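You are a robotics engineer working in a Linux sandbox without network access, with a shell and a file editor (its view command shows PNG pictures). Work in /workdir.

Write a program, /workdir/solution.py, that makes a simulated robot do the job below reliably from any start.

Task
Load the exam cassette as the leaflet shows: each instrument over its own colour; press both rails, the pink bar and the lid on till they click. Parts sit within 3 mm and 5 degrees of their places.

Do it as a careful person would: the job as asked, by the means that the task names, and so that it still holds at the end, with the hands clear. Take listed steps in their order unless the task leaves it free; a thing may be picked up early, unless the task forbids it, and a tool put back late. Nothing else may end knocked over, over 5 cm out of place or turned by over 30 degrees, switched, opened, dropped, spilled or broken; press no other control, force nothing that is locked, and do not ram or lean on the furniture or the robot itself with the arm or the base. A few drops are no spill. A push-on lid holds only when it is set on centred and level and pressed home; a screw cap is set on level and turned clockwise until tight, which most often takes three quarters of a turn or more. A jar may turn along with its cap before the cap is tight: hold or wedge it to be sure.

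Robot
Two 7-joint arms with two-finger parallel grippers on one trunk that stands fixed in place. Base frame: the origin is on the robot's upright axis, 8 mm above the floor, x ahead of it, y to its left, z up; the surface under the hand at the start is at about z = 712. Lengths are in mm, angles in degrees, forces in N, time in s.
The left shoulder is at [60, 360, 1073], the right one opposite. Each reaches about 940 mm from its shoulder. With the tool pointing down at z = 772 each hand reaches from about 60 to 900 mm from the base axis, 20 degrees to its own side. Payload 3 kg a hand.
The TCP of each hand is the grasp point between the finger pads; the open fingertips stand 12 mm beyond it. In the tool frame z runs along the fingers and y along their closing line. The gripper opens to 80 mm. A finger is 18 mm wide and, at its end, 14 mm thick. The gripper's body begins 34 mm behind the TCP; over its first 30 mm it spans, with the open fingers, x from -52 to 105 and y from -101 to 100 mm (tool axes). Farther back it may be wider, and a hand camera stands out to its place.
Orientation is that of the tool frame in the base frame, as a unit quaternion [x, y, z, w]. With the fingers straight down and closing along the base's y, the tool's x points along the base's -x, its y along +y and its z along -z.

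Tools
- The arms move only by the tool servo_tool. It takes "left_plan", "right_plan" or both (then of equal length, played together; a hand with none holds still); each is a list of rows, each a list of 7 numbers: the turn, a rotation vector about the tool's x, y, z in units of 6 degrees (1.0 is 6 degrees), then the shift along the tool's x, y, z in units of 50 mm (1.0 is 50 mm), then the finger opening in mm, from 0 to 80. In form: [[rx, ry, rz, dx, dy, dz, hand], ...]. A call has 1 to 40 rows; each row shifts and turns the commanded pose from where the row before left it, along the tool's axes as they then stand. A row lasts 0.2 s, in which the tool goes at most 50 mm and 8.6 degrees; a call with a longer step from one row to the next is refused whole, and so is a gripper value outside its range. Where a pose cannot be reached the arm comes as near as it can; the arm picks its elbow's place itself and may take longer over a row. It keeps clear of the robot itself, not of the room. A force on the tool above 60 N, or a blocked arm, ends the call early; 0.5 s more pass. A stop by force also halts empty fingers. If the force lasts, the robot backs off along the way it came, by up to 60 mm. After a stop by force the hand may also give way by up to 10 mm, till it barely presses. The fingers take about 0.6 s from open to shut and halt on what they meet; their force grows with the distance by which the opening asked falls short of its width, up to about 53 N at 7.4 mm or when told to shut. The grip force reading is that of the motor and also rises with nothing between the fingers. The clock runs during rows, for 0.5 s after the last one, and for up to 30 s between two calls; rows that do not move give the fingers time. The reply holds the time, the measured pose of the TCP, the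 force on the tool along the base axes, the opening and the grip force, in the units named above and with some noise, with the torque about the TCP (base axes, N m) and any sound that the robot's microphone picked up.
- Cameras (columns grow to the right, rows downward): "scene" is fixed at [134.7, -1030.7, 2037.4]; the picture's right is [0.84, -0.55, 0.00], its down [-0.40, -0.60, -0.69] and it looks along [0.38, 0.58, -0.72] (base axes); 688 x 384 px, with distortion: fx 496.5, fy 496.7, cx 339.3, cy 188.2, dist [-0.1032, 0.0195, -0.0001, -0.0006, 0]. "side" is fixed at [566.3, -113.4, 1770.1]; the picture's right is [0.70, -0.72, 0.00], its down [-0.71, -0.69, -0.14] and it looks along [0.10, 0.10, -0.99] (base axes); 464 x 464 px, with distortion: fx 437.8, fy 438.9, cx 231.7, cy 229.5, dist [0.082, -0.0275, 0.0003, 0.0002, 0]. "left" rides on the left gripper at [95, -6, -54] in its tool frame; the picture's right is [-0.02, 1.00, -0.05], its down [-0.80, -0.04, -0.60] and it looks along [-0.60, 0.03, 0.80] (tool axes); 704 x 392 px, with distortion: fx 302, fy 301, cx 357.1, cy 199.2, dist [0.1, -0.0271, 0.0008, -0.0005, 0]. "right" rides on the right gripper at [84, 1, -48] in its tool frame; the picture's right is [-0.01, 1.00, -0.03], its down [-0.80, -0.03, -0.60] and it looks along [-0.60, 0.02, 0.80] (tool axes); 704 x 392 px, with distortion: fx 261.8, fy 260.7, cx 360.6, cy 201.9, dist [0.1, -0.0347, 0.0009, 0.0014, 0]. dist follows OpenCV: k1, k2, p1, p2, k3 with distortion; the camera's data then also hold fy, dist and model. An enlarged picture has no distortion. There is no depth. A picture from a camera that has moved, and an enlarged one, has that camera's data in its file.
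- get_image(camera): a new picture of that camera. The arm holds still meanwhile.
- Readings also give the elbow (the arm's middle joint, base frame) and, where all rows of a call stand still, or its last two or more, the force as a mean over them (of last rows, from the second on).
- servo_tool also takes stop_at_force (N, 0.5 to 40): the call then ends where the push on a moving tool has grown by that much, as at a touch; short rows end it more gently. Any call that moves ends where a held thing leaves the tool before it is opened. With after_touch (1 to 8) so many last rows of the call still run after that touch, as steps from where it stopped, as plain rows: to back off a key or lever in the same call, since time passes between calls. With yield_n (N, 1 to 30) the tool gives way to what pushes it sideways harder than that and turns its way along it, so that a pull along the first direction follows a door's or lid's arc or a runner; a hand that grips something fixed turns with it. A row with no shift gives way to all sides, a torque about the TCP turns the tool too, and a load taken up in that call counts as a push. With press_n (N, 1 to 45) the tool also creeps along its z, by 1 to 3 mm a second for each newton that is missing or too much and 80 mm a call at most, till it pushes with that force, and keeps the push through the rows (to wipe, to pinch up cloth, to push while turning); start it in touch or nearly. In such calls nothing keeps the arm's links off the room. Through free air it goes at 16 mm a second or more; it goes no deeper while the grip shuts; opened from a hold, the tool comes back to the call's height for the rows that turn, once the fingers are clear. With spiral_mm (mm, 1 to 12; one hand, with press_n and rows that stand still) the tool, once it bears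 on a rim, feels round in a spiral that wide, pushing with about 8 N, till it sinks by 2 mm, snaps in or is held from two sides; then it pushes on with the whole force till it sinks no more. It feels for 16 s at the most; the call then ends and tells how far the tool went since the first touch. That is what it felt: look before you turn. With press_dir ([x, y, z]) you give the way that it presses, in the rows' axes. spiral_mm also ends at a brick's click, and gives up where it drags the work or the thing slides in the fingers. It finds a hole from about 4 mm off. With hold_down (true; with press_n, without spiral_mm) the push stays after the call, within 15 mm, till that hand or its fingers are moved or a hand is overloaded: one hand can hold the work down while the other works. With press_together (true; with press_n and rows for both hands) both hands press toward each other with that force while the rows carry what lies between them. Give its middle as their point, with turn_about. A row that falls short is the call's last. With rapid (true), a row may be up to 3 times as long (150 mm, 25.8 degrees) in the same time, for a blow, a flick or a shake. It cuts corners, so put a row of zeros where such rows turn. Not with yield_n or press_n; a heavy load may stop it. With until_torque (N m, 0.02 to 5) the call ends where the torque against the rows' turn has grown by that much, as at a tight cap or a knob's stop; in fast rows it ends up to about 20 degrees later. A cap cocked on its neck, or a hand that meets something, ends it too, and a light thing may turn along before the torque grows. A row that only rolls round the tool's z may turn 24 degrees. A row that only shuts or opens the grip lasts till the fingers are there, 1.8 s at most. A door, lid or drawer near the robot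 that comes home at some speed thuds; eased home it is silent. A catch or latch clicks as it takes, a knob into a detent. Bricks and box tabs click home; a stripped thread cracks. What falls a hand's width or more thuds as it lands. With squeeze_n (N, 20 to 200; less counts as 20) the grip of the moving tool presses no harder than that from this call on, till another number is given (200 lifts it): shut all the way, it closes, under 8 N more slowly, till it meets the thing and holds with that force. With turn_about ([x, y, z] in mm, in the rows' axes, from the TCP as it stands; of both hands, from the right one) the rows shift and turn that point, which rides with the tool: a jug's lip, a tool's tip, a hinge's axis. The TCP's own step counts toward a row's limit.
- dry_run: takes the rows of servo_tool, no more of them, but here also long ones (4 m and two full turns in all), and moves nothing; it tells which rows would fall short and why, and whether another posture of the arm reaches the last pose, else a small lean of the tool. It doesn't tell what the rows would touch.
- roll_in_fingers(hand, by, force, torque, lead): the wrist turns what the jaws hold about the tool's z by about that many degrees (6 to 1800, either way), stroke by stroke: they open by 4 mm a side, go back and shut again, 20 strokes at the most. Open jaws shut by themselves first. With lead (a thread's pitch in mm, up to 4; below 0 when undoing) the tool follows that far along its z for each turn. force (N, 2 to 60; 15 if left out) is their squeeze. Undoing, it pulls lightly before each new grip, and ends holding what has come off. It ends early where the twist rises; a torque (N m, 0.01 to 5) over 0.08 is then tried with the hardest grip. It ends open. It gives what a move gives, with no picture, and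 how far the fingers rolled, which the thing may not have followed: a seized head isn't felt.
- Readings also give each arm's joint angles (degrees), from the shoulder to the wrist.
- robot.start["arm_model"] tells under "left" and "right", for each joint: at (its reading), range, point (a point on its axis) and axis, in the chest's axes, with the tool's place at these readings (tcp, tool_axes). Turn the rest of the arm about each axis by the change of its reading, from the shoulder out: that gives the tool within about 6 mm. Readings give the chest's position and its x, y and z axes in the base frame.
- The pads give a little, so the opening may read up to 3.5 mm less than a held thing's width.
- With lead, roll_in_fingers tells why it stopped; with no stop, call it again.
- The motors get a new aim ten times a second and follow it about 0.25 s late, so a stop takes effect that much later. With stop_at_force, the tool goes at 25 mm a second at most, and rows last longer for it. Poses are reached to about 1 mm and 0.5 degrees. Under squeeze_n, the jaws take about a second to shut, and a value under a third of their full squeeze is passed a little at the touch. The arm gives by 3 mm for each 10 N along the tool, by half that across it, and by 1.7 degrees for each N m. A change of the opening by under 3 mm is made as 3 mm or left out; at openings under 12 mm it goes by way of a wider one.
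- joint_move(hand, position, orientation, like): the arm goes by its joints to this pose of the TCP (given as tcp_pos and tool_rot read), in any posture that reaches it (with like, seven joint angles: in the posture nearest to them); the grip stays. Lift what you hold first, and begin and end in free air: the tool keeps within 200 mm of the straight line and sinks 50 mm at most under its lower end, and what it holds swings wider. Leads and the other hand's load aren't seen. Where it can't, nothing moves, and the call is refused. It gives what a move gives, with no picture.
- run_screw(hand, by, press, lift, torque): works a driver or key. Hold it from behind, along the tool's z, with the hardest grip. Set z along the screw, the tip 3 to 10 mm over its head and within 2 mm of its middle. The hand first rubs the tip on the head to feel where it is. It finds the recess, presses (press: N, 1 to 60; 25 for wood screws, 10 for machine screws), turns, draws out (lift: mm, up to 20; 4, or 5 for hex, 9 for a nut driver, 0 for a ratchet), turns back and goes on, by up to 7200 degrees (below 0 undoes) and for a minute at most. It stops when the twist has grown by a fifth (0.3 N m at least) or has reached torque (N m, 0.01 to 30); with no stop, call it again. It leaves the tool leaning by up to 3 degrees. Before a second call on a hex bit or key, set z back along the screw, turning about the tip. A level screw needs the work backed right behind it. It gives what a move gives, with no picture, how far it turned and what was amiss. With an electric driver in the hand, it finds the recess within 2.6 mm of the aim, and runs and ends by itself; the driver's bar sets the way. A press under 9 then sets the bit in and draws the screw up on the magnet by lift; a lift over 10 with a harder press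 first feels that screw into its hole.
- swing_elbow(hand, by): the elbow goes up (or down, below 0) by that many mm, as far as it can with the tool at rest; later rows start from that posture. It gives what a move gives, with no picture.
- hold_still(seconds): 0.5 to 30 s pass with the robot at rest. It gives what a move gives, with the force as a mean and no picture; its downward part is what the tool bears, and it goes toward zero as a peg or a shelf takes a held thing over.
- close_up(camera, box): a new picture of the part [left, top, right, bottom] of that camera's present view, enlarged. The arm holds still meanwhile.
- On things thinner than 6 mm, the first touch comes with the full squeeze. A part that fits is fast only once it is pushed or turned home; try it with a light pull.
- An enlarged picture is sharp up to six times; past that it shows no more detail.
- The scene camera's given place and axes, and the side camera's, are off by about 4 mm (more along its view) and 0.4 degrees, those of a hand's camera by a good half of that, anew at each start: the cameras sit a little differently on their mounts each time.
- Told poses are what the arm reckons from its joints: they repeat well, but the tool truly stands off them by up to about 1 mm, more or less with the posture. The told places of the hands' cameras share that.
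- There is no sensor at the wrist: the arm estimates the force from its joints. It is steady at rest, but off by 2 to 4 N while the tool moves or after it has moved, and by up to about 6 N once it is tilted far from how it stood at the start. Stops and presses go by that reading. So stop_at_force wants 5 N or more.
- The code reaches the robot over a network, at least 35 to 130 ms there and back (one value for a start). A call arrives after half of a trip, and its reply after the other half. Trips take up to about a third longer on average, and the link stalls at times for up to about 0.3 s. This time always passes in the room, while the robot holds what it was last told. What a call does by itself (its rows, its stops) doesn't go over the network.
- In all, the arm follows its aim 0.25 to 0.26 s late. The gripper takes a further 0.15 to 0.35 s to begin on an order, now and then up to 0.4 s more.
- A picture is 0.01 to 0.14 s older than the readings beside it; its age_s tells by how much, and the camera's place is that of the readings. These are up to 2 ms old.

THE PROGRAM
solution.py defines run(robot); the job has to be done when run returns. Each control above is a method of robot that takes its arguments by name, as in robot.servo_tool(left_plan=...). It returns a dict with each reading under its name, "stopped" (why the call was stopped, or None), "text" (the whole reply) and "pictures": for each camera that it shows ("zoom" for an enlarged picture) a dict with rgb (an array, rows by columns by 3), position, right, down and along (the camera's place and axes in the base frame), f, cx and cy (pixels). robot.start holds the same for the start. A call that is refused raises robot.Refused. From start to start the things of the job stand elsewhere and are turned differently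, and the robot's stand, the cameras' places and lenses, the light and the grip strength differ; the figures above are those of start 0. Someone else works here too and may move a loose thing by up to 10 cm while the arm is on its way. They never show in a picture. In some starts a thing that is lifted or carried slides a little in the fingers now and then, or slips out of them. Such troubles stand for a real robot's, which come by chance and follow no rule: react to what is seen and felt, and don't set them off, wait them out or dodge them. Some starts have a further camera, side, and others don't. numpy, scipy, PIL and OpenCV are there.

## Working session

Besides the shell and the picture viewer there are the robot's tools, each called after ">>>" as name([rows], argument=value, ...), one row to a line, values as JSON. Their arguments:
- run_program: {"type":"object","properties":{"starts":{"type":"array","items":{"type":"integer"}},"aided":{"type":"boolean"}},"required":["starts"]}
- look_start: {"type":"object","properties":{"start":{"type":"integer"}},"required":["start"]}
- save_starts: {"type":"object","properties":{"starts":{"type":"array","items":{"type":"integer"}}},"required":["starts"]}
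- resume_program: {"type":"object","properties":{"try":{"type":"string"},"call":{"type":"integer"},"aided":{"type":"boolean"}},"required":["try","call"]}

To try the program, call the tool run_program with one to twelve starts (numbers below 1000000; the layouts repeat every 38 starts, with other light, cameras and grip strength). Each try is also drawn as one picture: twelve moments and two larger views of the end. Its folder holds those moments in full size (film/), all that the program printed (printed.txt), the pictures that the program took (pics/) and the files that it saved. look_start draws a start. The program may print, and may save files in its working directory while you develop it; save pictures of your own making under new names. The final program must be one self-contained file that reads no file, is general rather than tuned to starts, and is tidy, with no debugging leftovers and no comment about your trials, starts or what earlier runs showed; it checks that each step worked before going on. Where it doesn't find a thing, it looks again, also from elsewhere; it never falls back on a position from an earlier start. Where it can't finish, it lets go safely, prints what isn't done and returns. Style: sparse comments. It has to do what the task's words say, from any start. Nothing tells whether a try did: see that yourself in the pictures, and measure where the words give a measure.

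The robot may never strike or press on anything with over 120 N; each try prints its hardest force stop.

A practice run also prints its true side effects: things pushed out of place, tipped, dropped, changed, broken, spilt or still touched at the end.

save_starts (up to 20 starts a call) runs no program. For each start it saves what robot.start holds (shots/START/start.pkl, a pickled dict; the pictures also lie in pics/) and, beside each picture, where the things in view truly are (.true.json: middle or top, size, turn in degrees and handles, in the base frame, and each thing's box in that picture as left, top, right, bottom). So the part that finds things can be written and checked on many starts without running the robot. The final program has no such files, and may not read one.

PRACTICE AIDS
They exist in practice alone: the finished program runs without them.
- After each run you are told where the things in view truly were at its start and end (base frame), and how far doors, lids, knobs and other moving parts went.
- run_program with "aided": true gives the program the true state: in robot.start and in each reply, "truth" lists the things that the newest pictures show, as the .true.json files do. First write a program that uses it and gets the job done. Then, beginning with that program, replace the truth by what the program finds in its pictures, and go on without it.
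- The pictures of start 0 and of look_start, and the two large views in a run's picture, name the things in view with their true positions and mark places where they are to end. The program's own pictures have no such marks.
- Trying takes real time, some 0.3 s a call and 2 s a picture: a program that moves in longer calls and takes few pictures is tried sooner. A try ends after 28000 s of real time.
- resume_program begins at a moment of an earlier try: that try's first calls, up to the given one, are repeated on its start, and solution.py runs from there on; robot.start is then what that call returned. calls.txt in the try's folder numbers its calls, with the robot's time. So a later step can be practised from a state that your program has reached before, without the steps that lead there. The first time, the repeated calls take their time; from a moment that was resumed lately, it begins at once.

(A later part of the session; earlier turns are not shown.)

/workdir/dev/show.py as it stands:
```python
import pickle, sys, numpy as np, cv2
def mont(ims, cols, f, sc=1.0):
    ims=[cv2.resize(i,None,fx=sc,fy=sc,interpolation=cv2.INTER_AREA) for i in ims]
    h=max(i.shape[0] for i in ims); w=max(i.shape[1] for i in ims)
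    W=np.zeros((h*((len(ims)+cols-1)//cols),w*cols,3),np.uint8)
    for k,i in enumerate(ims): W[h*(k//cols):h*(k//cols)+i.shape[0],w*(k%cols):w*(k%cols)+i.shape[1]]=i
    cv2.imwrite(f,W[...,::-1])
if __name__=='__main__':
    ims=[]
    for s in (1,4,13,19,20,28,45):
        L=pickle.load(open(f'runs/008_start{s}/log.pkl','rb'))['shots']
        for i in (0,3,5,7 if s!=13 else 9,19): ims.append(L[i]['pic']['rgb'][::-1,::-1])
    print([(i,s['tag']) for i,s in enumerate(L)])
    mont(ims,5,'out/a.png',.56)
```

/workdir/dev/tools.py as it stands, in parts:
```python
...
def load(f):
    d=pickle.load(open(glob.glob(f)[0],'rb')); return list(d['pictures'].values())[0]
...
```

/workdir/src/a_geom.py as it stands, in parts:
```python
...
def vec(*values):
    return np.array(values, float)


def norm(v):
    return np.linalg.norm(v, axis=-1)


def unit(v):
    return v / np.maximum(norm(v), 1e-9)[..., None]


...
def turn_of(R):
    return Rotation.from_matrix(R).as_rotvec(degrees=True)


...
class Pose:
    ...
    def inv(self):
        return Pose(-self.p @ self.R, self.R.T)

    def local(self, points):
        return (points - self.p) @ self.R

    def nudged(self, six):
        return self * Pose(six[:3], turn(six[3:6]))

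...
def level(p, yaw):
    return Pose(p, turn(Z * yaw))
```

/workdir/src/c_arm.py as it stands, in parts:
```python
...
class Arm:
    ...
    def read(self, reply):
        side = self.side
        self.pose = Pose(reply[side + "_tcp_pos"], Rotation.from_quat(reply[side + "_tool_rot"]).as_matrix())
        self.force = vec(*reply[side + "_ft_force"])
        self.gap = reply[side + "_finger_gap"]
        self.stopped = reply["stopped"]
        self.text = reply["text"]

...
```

View /workdir/out/a.png

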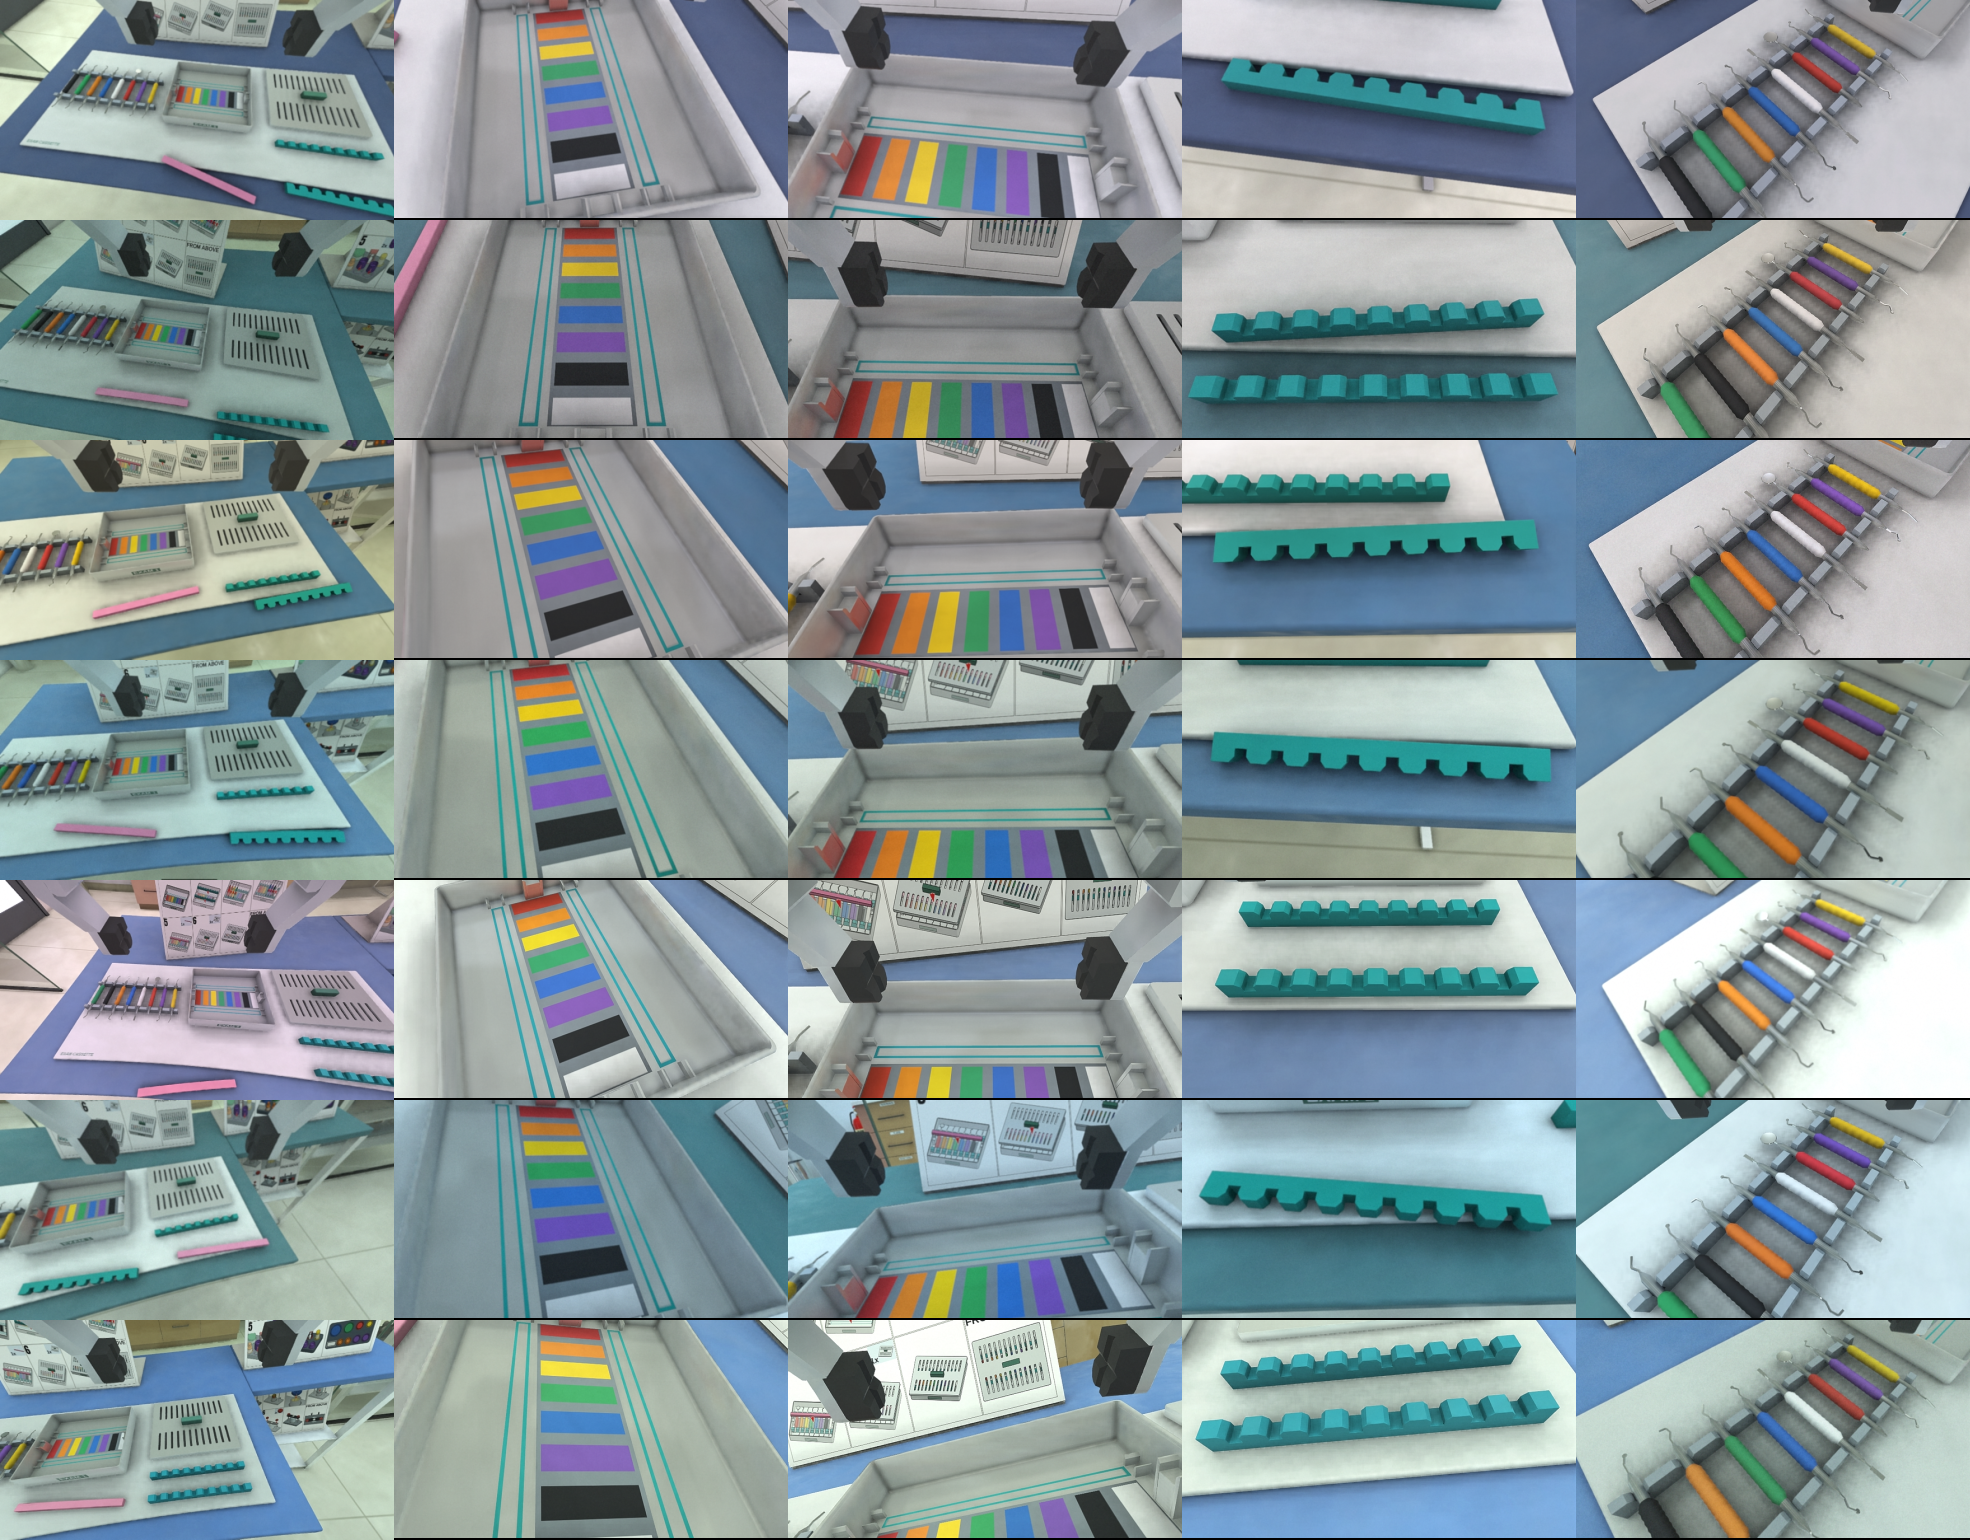

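```bash
cd /workdir; cat > src/b_cam.py <<'E'
# ---------------------------------------------------------------- cameras

def told_pose(picture):
    axes = np.column_stack([picture["right"], picture["down"], picture["along"]])
    return Pose(picture["position"], Rotation.from_matrix(axes).as_matrix())


def to_pixels(lens, points):
    depth = np.maximum(points[..., 2], 1)
    x, y = points[..., 0] / depth, points[..., 1] / depth
    if "dist" in lens:
        k1, k2, p1, p2, k3 = lens["dist"]
        r = np.minimum(x * x + y * y, 3)
        gain = 1 + r * (k1 + r * (k2 + r * k3))
        x, y = (x * gain + 2 * p1 * x * y + p2 * (r + 2 * x * x),
                y * gain + 2 * p2 * x * y + p1 * (r + 2 * y * y))
    return np.stack([lens["cx"] + lens["f"] * x, lens["cy"] + lens.get("fy", lens["f"]) * y], -1)


def balanced(rgb):
    """The picture scaled so that its prevailing light grey becomes (1, 1, 1)."""
    pixels = rgb[::4, ::4].reshape(-1, 3) + 1.0
    pixels = pixels[pixels.max(1) < 250] if (pixels.max(1) < 250).mean() > 0.2 else pixels
    pixels = pixels[pixels.min(1) >= np.percentile(pixels.min(1), 65)]
    tint = np.log(pixels / pixels[:, 1:2])
    grey = np.median(tint, 0)
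    for width in (0.12, 0.08, 0.05):
        weight = np.exp(-(norm(tint - grey) / width) ** 2) + 1e-9
        grey = weight @ tint / weight.sum()
    return (rgb / (weight @ pixels / weight.sum())).astype(np.float32)


class View:
    """One picture, with the place of the camera and of the hand that carries it."""

    def __init__(self, picture, fix=None, tool=None, gap=80):
        self.lens, self.tool, self.gap = picture, tool, gap
        self.fix = np.zeros(6) if fix is None else fix
        self.told = told_pose(picture)
        self.rgb = cv2.GaussianBlur(balanced(picture["rgb"]), (0, 0), 0.7)
        self.size = vec(*self.rgb.shape[1::-1])

    @property
    def pose(self):
        return self.told.nudged(self.fix)

    def project(self, points):
        return to_pixels(self.lens, self.pose.local(points))

    def shows(self, points, border=3):
        uv = self.project(points)
        ahead = self.pose.local(points)[..., 2] > 10
        return ahead & (uv >= border).all(-1) & (uv < self.size - border - 1).all(-1)

    def sample(self, uv):
        maps = np.atleast_2d(uv[..., 0]).astype(np.float32), np.atleast_2d(uv[..., 1]).astype(np.float32)
        colours = cv2.remap(self.rgb, *maps, cv2.INTER_LINEAR, borderMode=cv2.BORDER_REPLICATE)
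        return colours.reshape(*uv.shape[:-1], 3)

    def colour_at(self, points):
        return np.where(self.shows(points, 0)[..., None], self.sample(self.project(points)), 1)


class Camera:
    def __init__(self, robot, name, tool):
        self.robot, self.name = robot, name
        self.lens = robot.start["pictures"][name]
        self.mount = tool.inv() * told_pose(self.lens)
        self.fix = np.zeros(6)


E
cat > dev/lib.py <<'E'
import glob, pickle, sys, json
exec(''.join(open(f).read() for f in sorted(glob.glob('/workdir/src/*.py'))))
from show import mont
def log(s, run='008'):
    return pickle.load(open(f'/workdir/runs/{run}_start{s}/log.pkl','rb'))
def views(L):
    fix={'left':np.zeros(6),'right':np.zeros(6)}
    V=[]
    for s in L['shots']:
        v=View(s['pic'],fix[s['side']],Pose(s['p'],s['R']),s['gap']); v.side=s['side']; v.tag=s['tag']; V.append(v)
    return V,fix
def truth(L,name): return [t for t in L['truth'] if name in t['name']]
E
cat > dev/ba0.py <<'E'
from lib import *
def model(d):
    pitch,w,h,ry,rl,rw,lw=d
    P=[];T=[];O=[];ID=[]
    def rect(cx,cy,a,b,i,sgn=1,nx=3,ny=8):
        for s in (-1,1):
            for t in np.linspace(-.8,.8,ny): P.append([cx+s*a,cy+t*b,0]);T.append(Y);O.append(X*s*sgn);ID.append(i)
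            for t in np.linspace(-.7,.7,nx): P.append([cx+t*a,cy+s*b,0]);T.append(X);O.append(Y*s*sgn);ID.append(i)
    for i in range(8): rect((i-3.5)*pitch,0,w/2,h/2,i)
    for s in (-1,1):
        rect(0,s*ry,rl/2,rw/2,8,1,20,2); rect(0,s*ry,rl/2-lw,rw/2-lw,8,-1,20,2)
    return map(np.array,(P,T,O,ID))
PAL=np.array([[.9,.25,.27],[1.2,.7,.28],[1.3,1.15,.3],[.35,.85,.5],[.33,.6,1.1],[.7,.5,1.0],[.2,.2,.2],[1.3,1.3,1.3],[.3,.8,.8]])
OUT=np.array([[.7,.73,.77]]*8+[[.9,.9,.9]])
def meas(v,P,T,O,ID,mm):
    uv=v.project(P); t=unit(v.project(P+T*.5)-uv); n=t[:,::-1]*[1,-1]; o=((v.project(P+O)-uv)*n).sum(1); n*=np.sign(o)[:,None]
    s=np.linspace(-1,1,41)[None]*np.maximum(mm*abs(o),2.5)[:,None]
    q=uv[:,None]+s[...,None]*n[:,None]
    g=v.sample(q-n[:,None])-v.sample(q+n[:,None])
    sc=(g*unit(PAL[ID]-OUT[ID])[:,None]).sum(-1)
    j=sc.argmax(1); r=np.arange(len(j)); ok=(j>0)&(j<40)&(sc[r,j]>.05)&v.shows(P,5)
    w=np.clip(sc-.6*sc[r,j][:,None],0,None)*(abs(s-s[r,j][:,None])<3)
    sb=(w*s).sum(1)/(w.sum(1)+1e-9)
    return ok,uv+sb[:,None]*n,n
d0=np.array([23.3,15.9,52.6,41.2,181,12.4,2.0])
res={}
for st in (0,1,4,13,19,20,28,45):
    L=log(st); V,fix=views(L)
    c=truth(L,'exam cassette')[0]; k0=truth(L,'board')[0]['size'][0]/799
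    C0=level([*c['centre'][:2],c['foot_top_z'][0]+2],c['yaw'])
    for side in ('right','left'):
        W=[v for v in V if v.tag=='strip' and v.side==side]
        x=np.r_[np.zeros(4),np.zeros(6),d0,0]
        def unpack(x):
            fix[side][:]=x[4:10]; return C0.nudged([*x[:3],0,0,x[3]])
        for mm in (5,4,3,2,1,.7,.7):
            C=unpack(x); P,T,O,ID=model(x[10:17])
            M=[meas(v,C(P*k0),T@C.R.T,O@C.R.T,ID,mm) for v in W]
            def f(x):
                C=unpack(x); P=C(next(model(x[10:17]))*k0)
                return np.concatenate([(((v.project(P)+x[17]-u)*n).sum(1))[ok] for v,(ok,u,n) in zip(W,M)]+[x[4:7]/2.5,x[7:10]/.25,(x[10:17]-d0)*(10 if mm>1.5 else .1),x[17:]*100])
            r=least_squares(f,x,loss='cauchy',f_scale=max(mm,.5)); x=r.x
        C=unpack(x); res[st,side]=(x.copy(),C.p,C.R,k0)
        print(st,side,'k',round(k0,3),'pose',np.round(x[:4],2),'fix',np.round(x[4:10],2),'dims',np.round(x[10:17],2),'med',np.round(np.median(abs(r.fun)),2),len(r.fun))
pickle.dump(res,open('dev/ba0.pkl','wb'))
E
sed -i 's/^from lib import \*/from lib import *; np.set_printoptions(suppress=True,linewidth=200)/' dev/ba0.py; echo "np.set_printoptions(suppress=True,linewidth=200)" >> dev/lib.py; time python3 dev/ba0.py
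```

```text
0 right k 1.0 pose [ 0.35 -0.23  2.68  0.62] fix [-0.96  0.25  0.22 -0.13  0.08 -0.05] dims [ 23.17  15.58  52.25  40.99 179.46  12.45   2.23] med 0.1 1401
0 left k 1.0 pose [0.54 0.82 2.13 0.48] fix [-0.01 -0.92 -1.56  0.31  0.06 -0.04] dims [ 23.14  15.53  52.1   40.89 179.29  12.4    2.2 ] med 0.16 1398
1 right k 0.977 pose [-0.12 -0.12  3.47 -0.37] fix [ 2.2  -0.48 -4.32 -0.23 -0.11 -0.13] dims [ 23.21  15.56  52.32  41.09 179.53  12.36   2.12] med 0.17 1422
1 left k 0.977 pose [ 0.46 -0.01  2.3  -0.53] fix [-0.92  1.05  0.85  0.02 -0.02  0.04] dims [ 23.12  15.51  52.09  40.89 179.05  12.4    2.21] med 0.12 1402
4 right k 0.974 pose [-0.37  0.21  2.37 -0.21] fix [ 0.99 -1.65 -0.3  -0.32  0.04 -0.32] dims [ 23.12  15.52  52.06  40.87 178.89  12.35   2.17] med 0.11 1422
4 left k 0.974 pose [ 0.45 -0.29  1.67 -0.11] fix [-1.45  0.42 -1.53 -0.07  0.27 -0.07] dims [ 23.13  15.54  52.12  40.9  179.15  12.44   2.25] med 0.1 1410
13 right k 0.965 pose [-0.06 -0.26  2.62 -0.11] fix [-1.27 -0.66  3.07 -0.01 -0.21  0.16] dims [ 23.12  15.51  52.07  40.88 178.84  12.33   2.14] med 0.2 1392
13 left k 0.965 pose [-0.41 -0.22  1.   -0.02] fix [ 1.2  -3.44  1.99 -0.12  0.12  0.4 ] dims [ 23.13  15.54  52.14  40.91 179.22  12.44   2.24] med 0.13 1400
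19 right k 1.03 pose [-0.22 -0.6   2.52  0.46] fix [ 1.5  -2.49 -2.52  0.2   0.01 -0.24] dims [ 23.14  15.52  52.11  40.93 178.97  12.3    2.1 ] med 0.14 1401
19 left k 1.03 pose [ 0.49 -0.22  1.22  0.57] fix [ 0.06 -2.94  0.74 -0.2  -0.21 -0.33] dims [ 23.04  15.43  51.9   40.75 178.32  12.25   2.09] med 0.14 1382
20 right k 0.96 pose [  0.19   0.73 -13.83  -2.6 ] fix [  3.37 -10.72  10.7   -0.27  -1.74   1.71] dims [ 23.33  15.71  52.62  41.27 180.53  12.49   2.23] med 0.19 1261
20 left k 0.96 pose [ 0.14 -0.32  4.3  -0.33] fix [-0.84  1.54  1.42 -0.03 -0.09  0.26] dims [ 23.02  15.39  51.74  40.65 178.3   12.3    2.21] med 0.23 1389
28 right k 1.038 pose [-0.03  0.62  2.91 -0.27] fix [-2.09  0.77  0.2   0.04  0.01 -0.06] dims [ 23.08  15.46  51.94  40.82 178.51  12.26   2.09] med 0.19 1402
28 left k 1.038 pose [ 0.33  0.18  2.22 -0.13] fix [ 0.27  0.8   2.19  0.27 -0.05 -0.22] dims [ 23.08  15.49  52.02  40.82 178.79  12.34   2.16] med 0.22 1389
45 right k 1.021 pose [-0.38 -0.69  1.39 -0.17] fix [ 1.72 -3.76  7.75 -0.39 -0.01  0.05] dims [ 23.13  15.56  52.1   40.89 179.13  12.43   2.23] med 0.12 1379
45 left k 1.021 pose [-0.81 -1.06  1.04 -0.34] fix [ 1.12 -2.07 -1.48 -0.31 -0.22  0.23] dims [ 22.99  15.41  51.77  40.65 177.91  12.24   2.11] med 0.13 1393
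real	0m20.585s
user	0m39.933s
sys	0m0.124s
```

```bash
cd /workdir; export OMP_NUM_THREADS=1; cat >> dev/lib.py <<'E'
def rectv(v,o,ex,ey,xr,yr,s,g=10,gain=150):
    xs=np.arange(xr[0],xr[1],1/s); ys=np.arange(yr[1],yr[0],-1/s)
    A,B=np.meshgrid(xs,ys); im=np.clip(v.colour_at(o+A[...,None]*ex+B[...,None]*ey)*gain,0,255).astype(np.uint8)
    if g:
        for x in range(int(np.ceil(xr[0]/g))*g,int(xr[1]),g):
            for y in range(int(np.ceil(yr[0]/g))*g,int(yr[1]),g):
                cv2.drawMarker(im,(int((x-xr[0])*s),int((yr[1]-y)*s)),(255,0,0),cv2.MARKER_CROSS,5)
            cv2.putText(im,str(x),(int((x-xr[0])*s)-10,12),0,.4,(255,255,0))
        for y in range(int(np.ceil(yr[0]/g))*g,int(yr[1]),g): cv2.putText(im,str(y),(0,int((yr[1]-y)*s)+4),0,.4,(255,255,0))
    return im
E
cat > dev/m2.py <<'E'
from lib import *
res=pickle.load(open('dev/ba0.pkl','rb'))
ims=[]
for st,side in ((0,'right'),(4,'right'),(4,'left'),(19,'right')):
    V,fix=views(log(st)); fix[side][:]=res[st,side][0][4:10]
    v=[v for v in V if v.tag=='fingers' and v.side==side][0]
    print(v.tool.local(v.pose.p))
    for sg in (1,-1):
        ims.append(rectv(v,v.tool([8.7,sg*v.gap/2,0]),v.tool.y*sg,-v.tool.z,(-10,25),(-16,20),13,5,230))
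mont(ims,4,'out/a.png')
E
python3 dev/m2.py
```

```text
[ 83.13884851  -0.01371263 -48.27274767]
[ 87.03060564   7.18054938 -49.3816612 ]
[ 86.74840347   0.28749906 -52.55417524]
[ 90.81780705  -0.53610158 -54.31261366]
```

View /workdir/out/a.png

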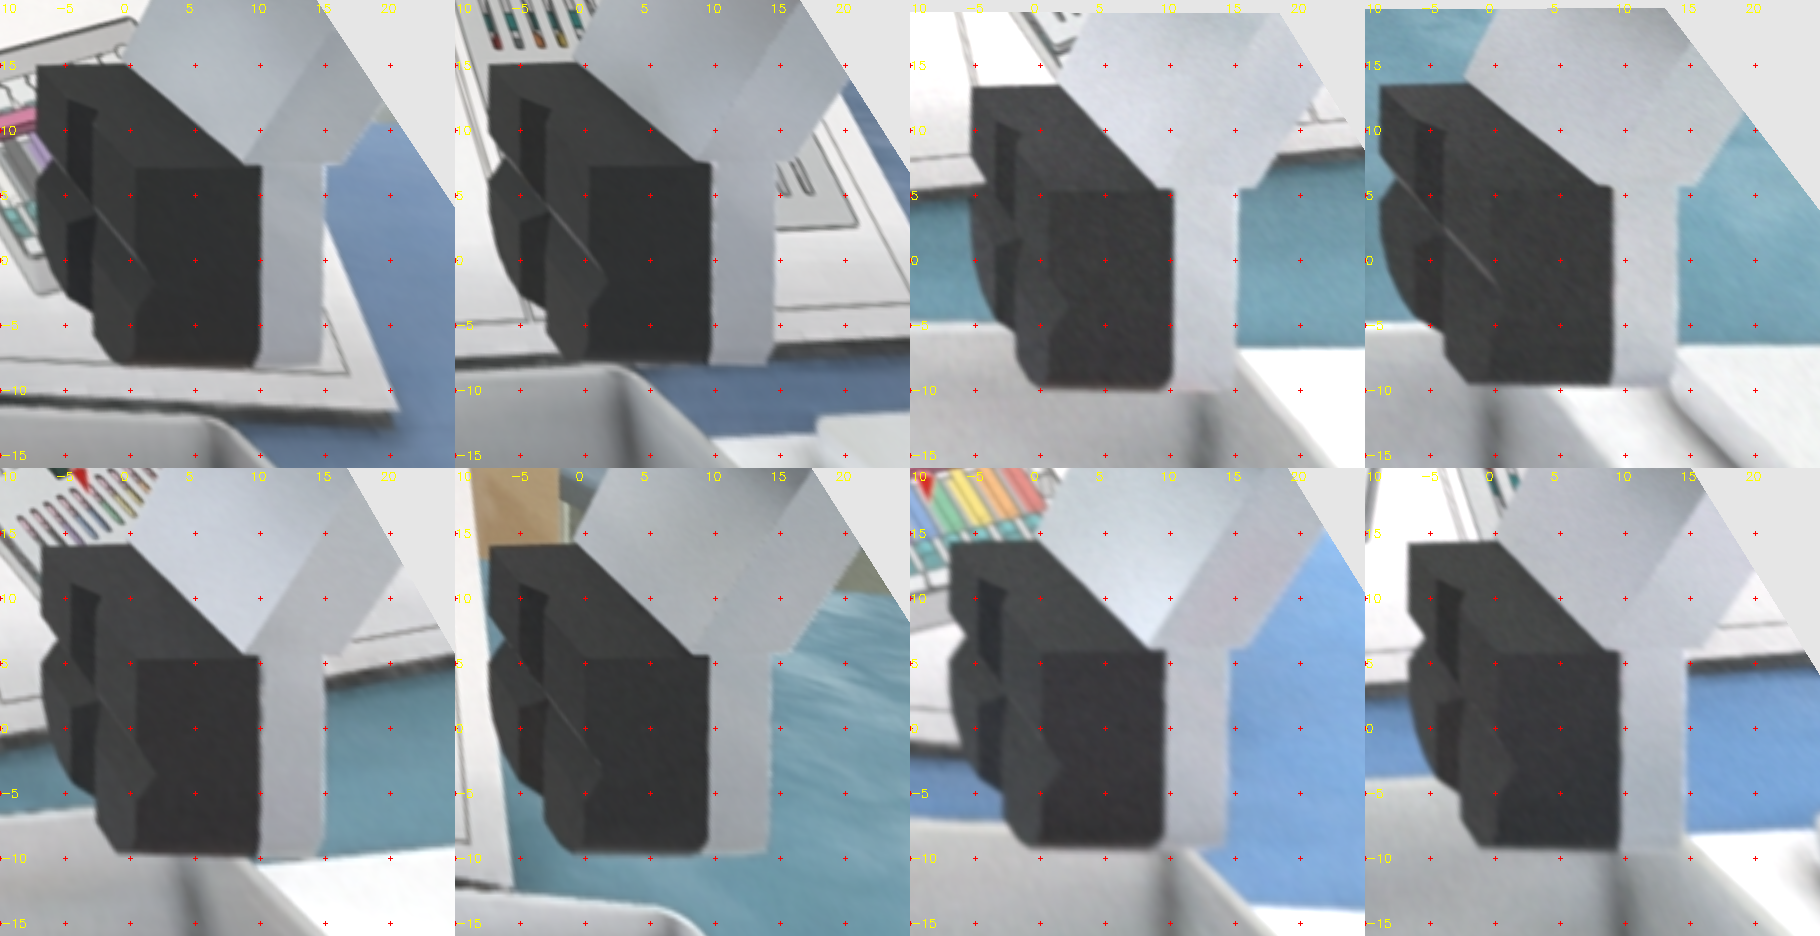

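```bash
cd /workdir; cat > src/d_fit.py <<'E'
# ---------------------------------------------------------------- fitting shapes to pictures

def line(a, b, outward, count, kind=0):
    """Edge samples between a and b, as rows of point, tangent, outward direction and kind."""
    a, b = vec(*a), vec(*b)
    points = a + (np.arange(count)[:, None] + 0.5) / count * (b - a)
    return np.hstack([points, np.tile([*unit(b - a), *outward, kind], (count, 1))])


def frame(centre, a, b, counts, kind=0, sense=1):
    """Edge samples round a level rectangle with half sides a and b."""
    c, rows = vec(*centre), []
    for s in (-1, 1):
        rows.append(line(c + vec(-0.85 * a, s * b, 0), c + vec(0.85 * a, s * b, 0), Y * s * sense, counts[0], kind))
        rows.append(line(c + vec(s * a, -0.85 * b, 0), c + vec(s * a, 0.85 * b, 0), X * s * sense, counts[1], kind))
    return np.vstack(rows)


def box(low, high):
    """A convex block, as rows (normal, offset) of its faces."""
    return np.column_stack([np.vstack([np.eye(3), -np.eye(3)]), [*high, *-vec(*low)]])


def hidden(blocks, eye, points, beyond=1.0):
    """Which of the sight lines from eye to points pass through a block."""
    result = np.zeros(len(points), bool)
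    for block in blocks:
        rate = (points - eye) @ block[:, :3].T
        t = (block[:, 3] - block[:, :3] @ eye) / np.where(abs(rate) < 1e-9, 1e-9, rate)
        enter = np.where(rate <= -1e-9, t, 0).max(1)
        leave = np.where(rate > -1e-9, t, beyond).min(1)
        result |= enter < np.minimum(leave, beyond) - 1e-4
    return result


def in_sight(view, points, covers=()):
    """Which points the view shows, given the fingers and covers, a list of (blocks, pose)."""
    covers = list(covers)
    if view.tool is not None:
        half = view.gap / 2
        finger = [box((-10, half - 0.7, -7), (10, half + 16, 12.5)), box((-12, half + 6, -45), (12, half + 28, -5))]
        covers += [(finger, view.tool), (finger, view.tool * level((0, 0, 0), 180))]
    seen = view.shows(points)
    for blocks, pose in covers:
        seen &= ~hidden(blocks, pose.local(view.pose.p), pose.local(points))
    return seen


class Match:
    """Where one view shows the edges of a shape, sought within window mm of their places."""

    def __init__(self, view, shape, pose, window, covers=()):
        edges = shape.edges(pose.local(view.pose.p))
        edges = edges[in_sight(view, pose(edges[:, :3]), covers)]
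        self.view, self.points, self.kind = view, edges[:, :3], edges[:, 9].astype(int)
        places = pose(self.points)
        uv = view.project(places)
        self.normal = unit(view.project(places + edges[:, 3:6] @ pose.R.T * 0.2) - uv)[:, ::-1] * vec(1, -1)
        outward = view.project(places + edges[:, 6:9] @ pose.R.T * 0.2) - uv
        self.normal *= np.where((outward * self.normal).sum(1) < 0, -1, 1)[:, None]
        self.pixel = view.pose.local(places)[:, 2] / view.lens["f"]
        self.target, self.found = uv, np.zeros(len(uv), bool)
        if len(uv):
            self.search(shape, uv, window)

    def search(self, shape, uv, window):
        span = np.maximum(window / self.pixel, 3)
        t = np.linspace(-1, 1, 2 * int(np.clip(span.max() * 1.2, 10, 45)) + 1)
        offsets = t * span[:, None]
        normal = self.normal[:, None]
        spots = uv[:, None] + offsets[..., None] * normal
        inner, outer = self.view.sample(spots - 1.5 * normal), self.view.sample(spots + 1.5 * normal)
        strength = shape.strength(inner, outer, self.kind, window <= 1)
        best = (strength * (1 - 0.4 * t * t)).argmax(1)[:, None]
        peak = np.take_along_axis(strength, best, 1)
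        weight = np.clip(strength - 0.6 * peak, 0, None) * (abs(offsets - np.take_along_axis(offsets, best, 1)) < 4)
        shift = (weight * offsets).sum(1) / (weight.sum(1) + 1e-9)
        self.target = uv + shift[:, None] * self.normal
        self.found = (peak[:, 0] > shape.faint) & (abs(t[best[:, 0]]) < 0.99)

    def misses(self, pose, scale=1.0):
        gaps = self.view.project(pose(self.points * scale)) - self.target
        return ((gaps * self.normal).sum(1) * self.pixel)[self.found]


def solve(misses, x, give, width):
    """Robust Gauss-Newton steps; give is how far each unknown is expected to be from zero."""
    for _ in range(4):
        r = misses(x)
        J = np.column_stack([(misses(x + step) - r) / 1e-3 for step in np.eye(len(x)) * 1e-3])
        w = 0.5 / (1 + (r / width) ** 2) ** 2
        x = x - np.linalg.solve(J.T @ (J * w[:, None]) + np.diag(give ** -2.0), J.T @ (w * r) + x * give ** -2.0)
    return x


def agreement(matches, pose):
    """The share of the visible edges that the views show at their places."""
    hits = sum((abs(m.misses(pose)) < np.maximum(0.5, m.pixel[m.found])).sum() for m in matches)
    return hits / max(sum(len(m.found) for m in matches), 20)


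def fit(shape, pose, views, give, windows=(5, 3, 1.5, 0.8), covers=()):
    x = np.zeros(6)
    for window in windows:
        matches = [Match(view, shape, pose.nudged(x), window, covers) for view in views]
        x = solve(lambda v: np.concatenate([m.misses(pose.nudged(v)) for m in matches]), x, vec(*give), window * 0.6)
    return pose.nudged(x), agreement(matches, pose.nudged(x))


E
cat > src/e_shapes.py <<'E'
# ---------------------------------------------------------------- the parts (mm at scale 1)

COLOURS = {"red": (0.90, 0.24, 0.26), "orange": (1.20, 0.70, 0.28), "yellow": (1.25, 1.10, 0.28),
           "green": (0.35, 0.85, 0.50), "blue": (0.32, 0.58, 1.10), "purple": (0.70, 0.48, 1.00),
           "black": (0.20, 0.20, 0.21), "white": (1.25, 1.25, 1.27)}
PALETTE = np.array(list(COLOURS.values()))
SLOTS = (np.arange(8) - 3.5) * 24
RAIL_Y, FLOOR = 42.5, 4.0


class Pads:
    """The outline of the black finger pads, in the tool frame."""
    faint = 0.05

    def __init__(self, gap):
        rows = []
        for s in (-1, 1):
            y = lambda offset: s * (gap / 2 + offset)
            rows += [line((8.7, y(9.8), -4), (8.7, y(9.8), 6), Y * s, 14),
                     line((-6, y(8.7), -5.6), (6, y(8.7), -5.6), Y * s, 10, 1),
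                     line((8.7, y(1.5), 9.5), (8.7, y(8), 9.5), Z, 8, 2),
                     line((-8.7, y(1.5), -5.6), (-8.7, y(7), -5.6), -Z, 8, 3)]
        self.rows = np.vstack(rows)

    def edges(self, eye):
        return self.rows

    @staticmethod
    def strength(inner, outer, kind, fine):
        return (outer - inner).mean(-1)


class Strip:
    """The colour fields and rail outlines printed on the cassette's floor."""
    faint = 0.04

    def __init__(self, scale, order):
        rows = [frame((x, 0, FLOOR), 8.05, 27.05, (2, 7), i) for i, x in enumerate(SLOTS)]
        for y in (-RAIL_Y, RAIL_Y):
            rows += [frame((0, y, FLOOR), 93, 6.4, (14, 1), 8), frame((0, y, FLOOR), 90.8, 4.2, (14, 1), 8, -1)]
        self.rows = np.vstack(rows)
        self.rows[:, :3] *= scale
        self.steps = unit(np.vstack([PALETTE[list(order)] - vec(0.70, 0.73, 0.77), vec(-0.6, -0.1, -0.1)]))

    def edges(self, eye):
        return self.rows

    def strength(self, inner, outer, kind, fine):
        return ((inner - outer) * self.steps[kind][:, None]).sum(-1)


def walls(scale):
    a, b, h = vec(107, 93, 38) * scale
    return [box((-a, -b, 0), (a, 3 - b, h)), box((-a, b - 3, 0), (a, b, h)),
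            box((-a, -b, 0), (3 - a, b, h)), box((a - 3, -b, 0), (a, b, h))]


E
cat > dev/ba1.py <<'E'
from lib import *
def calibrate(W,F,fix,C0,k0,wins=(5,3,2,1,.7),fw=1):
    x=np.zeros(11); give=vec(10,10,15,3,4,2.5,2.5,4,.25,.25,.25)
    def apply(x):
        fix[:]=x[5:]; return C0.nudged([*x[:3],0,0,x[3]]),k0*(1+x[4]/100)
    for w in wins:
        C,k=apply(x)
        M=[Match(v,Strip(k,range(8)),C,w,[(walls(k),C)]) for v in W]
        P=Match(F,Pads(F.gap),F.tool,w)
        def f(x):
            C,k1=apply(x)
            return np.concatenate([m.misses(C,k1/k) for m in M]+[P.misses(F.tool)]*fw)
        x=solve(f,x,give,w*.6)
    C,k=apply(x)
    return C,k,M,P,x
if __name__=='__main__':
  res={}
  for st in (0,1,4,13,19,20,28,45):
    L=log(st); V,fix=views(L)
    c=truth(L,'exam cassette')[0]; k0=truth(L,'board')[0]['size'][0]/830
    C0=level([*c['centre'][:2],c['centre'][2]-19*k0],c['yaw'])
    for side in ('right','left'):
        W=[v for v in V if v.tag=='strip' and v.side==side]; F=[v for v in V if v.tag=='fingers' and v.side==side][0]
        C,k,M,P,x=calibrate(W,F,fix[side],C0,k0,fw=3)
        res[st,side]=(fix[side].copy(),C.p,C.R,k)
        r=P.misses(F.tool); kk=P.kind[P.found]
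        print(st,side,np.round(x,2),np.round([np.median(abs(m.misses(C))) for m in M],2),'pads',np.round([np.median(r[kk==i]) for i in range(4)],2),round(agreement(M,C),2),round(agreement([P],F.tool),2))
        print('      single', [np.round(np.r_[C.local(q.p),turn_of(C.R.T@q.R)[2]],1).tolist() for q in [fit(Strip(k,range(8)),C,[v],(9,9,9,.01,.01,5),(2,1,.7),[(walls(k),C)])[0] for v in W]])
  pickle.dump(res,open('dev/ba1.pkl','wb'))
E
export OMP_NUM_THREADS=1; time python3 dev/ba1.py
```

```text
0 right [ 0.35 -0.17  0.89  0.56  0.26 -0.86  0.23  0.35 -0.1   0.04 -0.02] [0.06 0.06 0.06 0.05] pads [nan nan nan nan] 0.99 0.0
      single [[0.0, 0.0, -0.0, -0.0], [0.0, -0.0, 0.0, 0.0], [-0.0, 0.0, -0.0, 0.0], [-0.1, -0.1, 0.1, 0.0]]
0 left [ 0.37  0.66  1.3   0.41  0.1   0.14 -0.73 -2.23  0.23  0.02  0.01] [0.06 0.07 0.07 0.1 ] pads [nan nan nan nan] 0.98 0.0
      single [[0.1, 0.0, -0.2, -0.0], [-0.1, -0.1, 0.1, -0.0], [-0.0, 0.1, 0.0, 0.0], [0.0, -0.2, 0.0, 0.0]]
1 right [-0.09 -0.1   1.25 -0.43 -0.12  2.05 -0.32 -3.1  -0.13 -0.1  -0.07] [0.07 0.06 0.09 0.08] pads [nan nan nan nan] 0.98 0.0
      single [[0.1, -0.0, -0.2, -0.0], [-0.0, -0.3, 0.3, 0.0], [-0.0, 0.0, -0.3, 0.0], [-0.1, 0.0, 0.2, 0.0]]
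1 left [ 0.61  0.23 -0.14 -0.51  0.13 -0.83  0.73  1.16  0.01 -0.03  0.01] [0.05 0.05 0.12 0.08] pads [nan nan nan nan] 0.98 0.0
      single [[0.0, -0.0, -0.0, -0.1], [-0.0, 0.0, 0.0, 0.0], [0.1, 0.1, -0.2, 0.0], [-0.1, -0.1, 0.1, 0.0]]
4 right [-0.36  0.23  0.1  -0.44 -0.11  1.11 -1.45  0.07 -0.21 -0.02 -0.12] [0.05 0.05 0.05 0.06] pads [nan nan nan nan] 0.98 0.0
      single [[0.0, 0.0, -0.1, -0.0], [0.0, 0.0, -0.0, -0.0], [0.0, -0.0, 0.0, 0.0], [0.0, 0.0, 0.0, 0.0]]
4 left [ 0.44 -0.3  -0.17 -0.24 -0.03 -1.18  0.49 -1.42 -0.06  0.17  0.01] [0.05 0.06 0.06 0.06] pads [nan nan nan nan] 0.98 0.0
      single [[0.0, 0.0, -0.0, -0.0], [0.0, -0.1, 0.0, 0.0], [0.0, 0.0, 0.0, 0.0], [-0.1, 0.0, -0.0, 0.0]]
13 right [-0.08 -0.3   0.79  0.07  0.31 -1.43 -0.53  2.26 -0.03 -0.15  0.02] [0.1  0.04 0.06 0.13] pads [nan nan nan nan] 0.99 0.0
      single [[0.0, 0.2, -0.0, -0.1], [-0.0, 0.0, -0.0, 0.0], [-0.1, 0.0, 0.0, 0.0], [0.1, -0.1, -0.0, 0.0]]
13 left [-0.5  -0.38 -0.32  0.19  0.38  1.35 -3.02  0.84 -0.14  0.1   0.2 ] [0.07 0.06 0.09 0.06] pads [nan nan nan nan] 0.98 0.0
      single [[0.1, 0.0, -0.2, -0.1], [0.0, 0.0, -0.1, 0.1], [-0.0, -0.1, 0.2, 0.0], [0.0, -0.1, 0.0, 0.0]]
19 right [-0.23 -0.6   1.55  0.32  0.01  1.5  -2.5  -2.5   0.17 -0.01 -0.11] [0.08 0.06 0.04 0.06] pads [nan nan nan nan] 0.99 0.0
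      single [[0.1, 0.1, -0.2, -0.0], [0.0, -0.1, 0.1, -0.0], [0.0, -0.0, 0.1, 0.0], [0.0, -0.0, -0.0, 0.0]]
19 left [ 0.48 -0.19 -0.02  0.42 -0.21 -0.02 -2.82  0.58 -0.16 -0.21 -0.18] [0.04 0.04 0.07 0.06] pads [nan nan nan nan] 0.98 0.0
      single [[0.1, 0.0, -0.1, 0.0], [-0.0, 0.1, -0.1, 0.0], [0.0, 0.0, 0.0, 0.0], [-0.0, -0.1, 0.1, -0.0]]
20 right [ 0.3   0.62  1.61 -0.33  0.06 -0.15 -0.16 -2.09 -0.11 -0.28 -0.06] [0.1  0.06 0.06 0.09] pads [nan nan nan nan] 0.98 0.0
      single [[0.1, 0.2, -0.4, -0.1], [-0.1, -0.2, 0.1, 0.0], [0.1, -0.0, 0.2, 0.0], [0.1, -0.0, -0.0, 0.0]]
20 left [-0.02 -0.36  2.41 -0.14 -0.45 -0.93  1.67  1.25 -0.04 -0.03  0.13] [0.12 0.08 0.12 0.11] pads [nan nan nan nan] 0.92 0.0
      single [[0.6, 0.2, -0.5, -0.1], [-0.1, -0.1, 0.1, 0.0], [-0.0, -0.2, 0.1, 0.0], [0.1, -0.3, 0.1, -0.0]]
28 right [-0.02  0.65  0.87 -0.3  -0.11 -2.03  0.7   0.12  0.02 -0.01 -0.04] [0.1  0.08 0.07 0.08] pads [nan nan nan nan] 0.99 0.0
      single [[-0.1, 0.1, -0.1, -0.0], [0.1, -0.0, 0.1, -0.0], [-0.1, 0.0, -0.2, 0.0], [0.0, -0.1, 0.1, 0.0]]
28 left [ 0.32  0.16  0.68 -0.26  0.27  0.29  0.63  1.    0.14 -0.09 -0.11] [0.05 0.07 0.1  0.17] pads [nan nan nan nan] 0.98 0.0
      single [[0.1, 0.0, -0.1, 0.0], [-0.0, -0.1, 0.1, -0.0], [-0.1, 0.1, -0.0, 0.0], [0.0, -0.3, 0.1, 0.0]]
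45 right [-0.23 -0.97  0.21 -0.08  0.61  1.67 -2.79  5.84 -0.36  0.06 -0.  ] [0.12 0.06 0.05 0.06] pads [nan nan nan nan] 0.99 0.0
      single [[0.1, 0.1, 0.1, -0.0], [-0.1, 0.1, -0.2, 0.0], [0.0, 0.0, 0.1, -0.0], [-0.0, -0.1, 0.1, 0.0]]
45 left [-0.81 -1.03 -1.47 -0.14 -0.65  0.94 -1.92 -1.12 -0.23 -0.12  0.07] [0.06 0.06 0.06 0.08] pads [nan nan nan nan] 0.99 0.0
      single [[0.0, -0.0, -0.1, -0.1], [-0.1, -0.0, 0.0, 0.1], [0.1, -0.0, -0.1, 0.0], [-0.0, 0.0, 0.1, 0.0]]
numpy/_core/fromnumeric.py:3860: RuntimeWarning: Mean of empty slice.
  return _methods._mean(a, axis=axis, dtype=dtype,
numpy/_core/_methods.py:144: RuntimeWarning: invalid value encountered in scalar divide
  ret = ret.dtype.type(ret / rcount)

real	0m3.330s
user	0m3.231s
sys	0m0.088s
```

```bash
cd /workdir; export OMP_NUM_THREADS=1; sed -i 's/F\.tool/F.hand/g; s/    x=np.zeros(11);/    F.hand,F.tool=F.tool,None; x=np.zeros(11);/' dev/ba1.py; python3 dev/ba1.py | grep -v single; sed -i 's/fw=3/fw=0/' dev/ba1.py;  python3 dev/ba1.py | grep -o 'pads.*' | tr '\n' ' '; sed -i 's/fw=0)/fw=3)/' dev/ba1.py
```

```text
0 right [ 0.31  0.09 -0.36  0.47  0.02 -0.89 -0.47  1.8  -0.04  0.02  0.06] [0.05 0.12 0.07 0.06] pads [ 0.14 -0.04 -0.2  -0.07] 0.98 0.99
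0 left [ 0.48  0.83  0.67  0.5   0.36  0.22 -1.04 -2.2   0.24  0.02 -0.07] [0.06 0.09 0.06 0.1 ] pads [ 0.08 -0.01 -0.15 -0.17] 0.98 1.0
1 right [-0.15 -0.21  0.31 -0.43 -0.07  2.26 -1.13 -2.37 -0.16 -0.14 -0.08] [0.1  0.15 0.14 0.04] pads [ 0.34  0.08  0.12 -0.17] 0.98 0.98
1 left [ 0.55  0.17  0.1  -0.39  0.42 -0.6   0.97  0.4   0.02 -0.07 -0.12] [0.06 0.06 0.11 0.11] pads [ 0.04 -0.03 -0.22 -0.06] 0.97 1.0
4 right [-0.34  0.25  0.25 -0.5   0.16  0.84 -1.44 -0.56 -0.25  0.04 -0.03] [0.07 0.07 0.05 0.07] pads [ 0.07 -0.05 -0.11 -0.08] 0.98 1.0
4 left [ 0.47 -0.31 -0.21 -0.29  0.1  -1.4   0.48 -1.67 -0.07  0.21  0.08] [0.05 0.07 0.08 0.06] pads [ 0.03 -0.01 -0.1  -0.06] 0.98 0.99
13 right [-0.08 -0.23  0.39 -0.07 -0.   -1.64 -0.74  3.14  0.   -0.12  0.16] [0.07 0.05 0.06 0.16] pads [ 0.12 -0.03 -0.21 -0.07] 0.99 0.99
13 left [-0.49 -0.43 -0.27  0.03  0.17  0.98 -3.08  1.12 -0.16  0.16  0.37] [0.05 0.05 0.11 0.08] pads [ 0.06 -0.05 -0.25 -0.1 ] 0.98 1.0
19 right [-0.23 -0.6   1.19  0.39  0.12  1.63 -2.76 -2.42  0.17 -0.03 -0.19] [0.07 0.08 0.06 0.05] pads [ 0.11 -0.02 -0.07 -0.1 ] 0.99 1.0
19 left [ 0.44 -0.31  0.46  0.43  0.23 -0.09 -2.45 -0.65 -0.2  -0.21 -0.19] [0.04 0.05 0.08 0.09] pads [ 0.03 -0.05 -0.19 -0.01] 0.98 1.0
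20 right [ 0.34  0.61  1.48 -0.44  0.23 -0.5  -0.31 -2.35 -0.15 -0.22  0.07] [0.08 0.11 0.06 0.12] pads [ 0.17  0.07 -0.01 -0.11] 0.98 1.0
20 left [ 0.59  0.31  1.26 -0.27  0.32 -0.8   0.55  0.92 -0.19 -0.11  0.23] [0.11 0.09 0.14 0.18] pads [ 0.12 -0.03 -0.14 -0.12] 0.94 1.0
28 right [-0.13  1.04 -0.41 -0.38  0.69 -2.33  0.12 -0.35  0.03  0.02  0.06] [0.09 0.16 0.07 0.14] pads [ 0.13  0.05  0.01 -0.04] 0.98 0.99
28 left [ 0.3   0.19  0.04 -0.17 -0.06  0.26  0.23  2.14  0.15 -0.05 -0.18] [0.06 0.09 0.04 0.21] pads [ 0.11 -0.01 -0.01 -0.15] 0.98 1.0
45 right [-0.13 -1.13  0.89 -0.13  0.29  1.47 -2.37  5.9  -0.35  0.11  0.08] [0.14 0.1  0.07 0.06] pads [-0.06 -0.03 -0.04   nan] 0.99 0.54
45 left [-0.79 -1.03 -0.99 -0.32  0.32  0.56 -1.29 -3.32 -0.23 -0.11  0.25] [0.08 0.1  0.08 0.1 ] pads [-0.02 -0.01 -0.24 -0.02] 0.98 1.0
pads [-0.02   nan  0.21   nan] 0.99 0.39 pads [ 0.2  -0.21  0.2  -0.46] 0.98 0.92 pads [0.5 nan nan nan] 0.98 0.18 pads [ 0.16  0.59 -0.47  0.69] 0.98 0.43 pads [ 0.22  0.44 -0.42  0.37] 0.98 0.7 pads [ 0.12  0.16 -0.15  0.05] 0.98 0.99 pads [-0.05 -0.57  0.34 -0.61] 0.99 0.42 pads [-0.   -0.34 -0.07 -0.33] 0.98 0.76 pads [ 0.19 -0.18  0.21 -0.36] 0.99 0.96 pads [ 0.28  0.73 -0.66  0.68] 0.98 0.39 pads [-0.14  0.22 -0.01 -0.12] 0.98 0.7 pads [ 0.62 -0.06  0.52 -0.62] 0.92 0.45 pads [ 0.2   0.12  0.39 -0.35] 0.99 0.81 pads [-0.04   nan  0.61   nan] 0.98 0.39 pads [-0.26 -0.02  0.69   nan] 0.99 0.22 pads [ 0.08   nan   nan -0.03] 0.99 0.21 
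numpy/_core/fromnumeric.py:3860: RuntimeWarning: Mean of empty slice.
  return _methods._mean(a, axis=axis, dtype=dtype,
numpy/_core/_methods.py:144: RuntimeWarning: invalid value encountered in scalar divide
  ret = ret.dtype.type(ret / rcount)
numpy/_core/fromnumeric.py:3860: RuntimeWarning: Mean of empty slice.
  return _methods._mean(a, axis=axis, dtype=dtype,
numpy/_core/_methods.py:144: RuntimeWarning: invalid value encountered in scalar divide
  ret = ret.dtype.type(ret / rcount)
```

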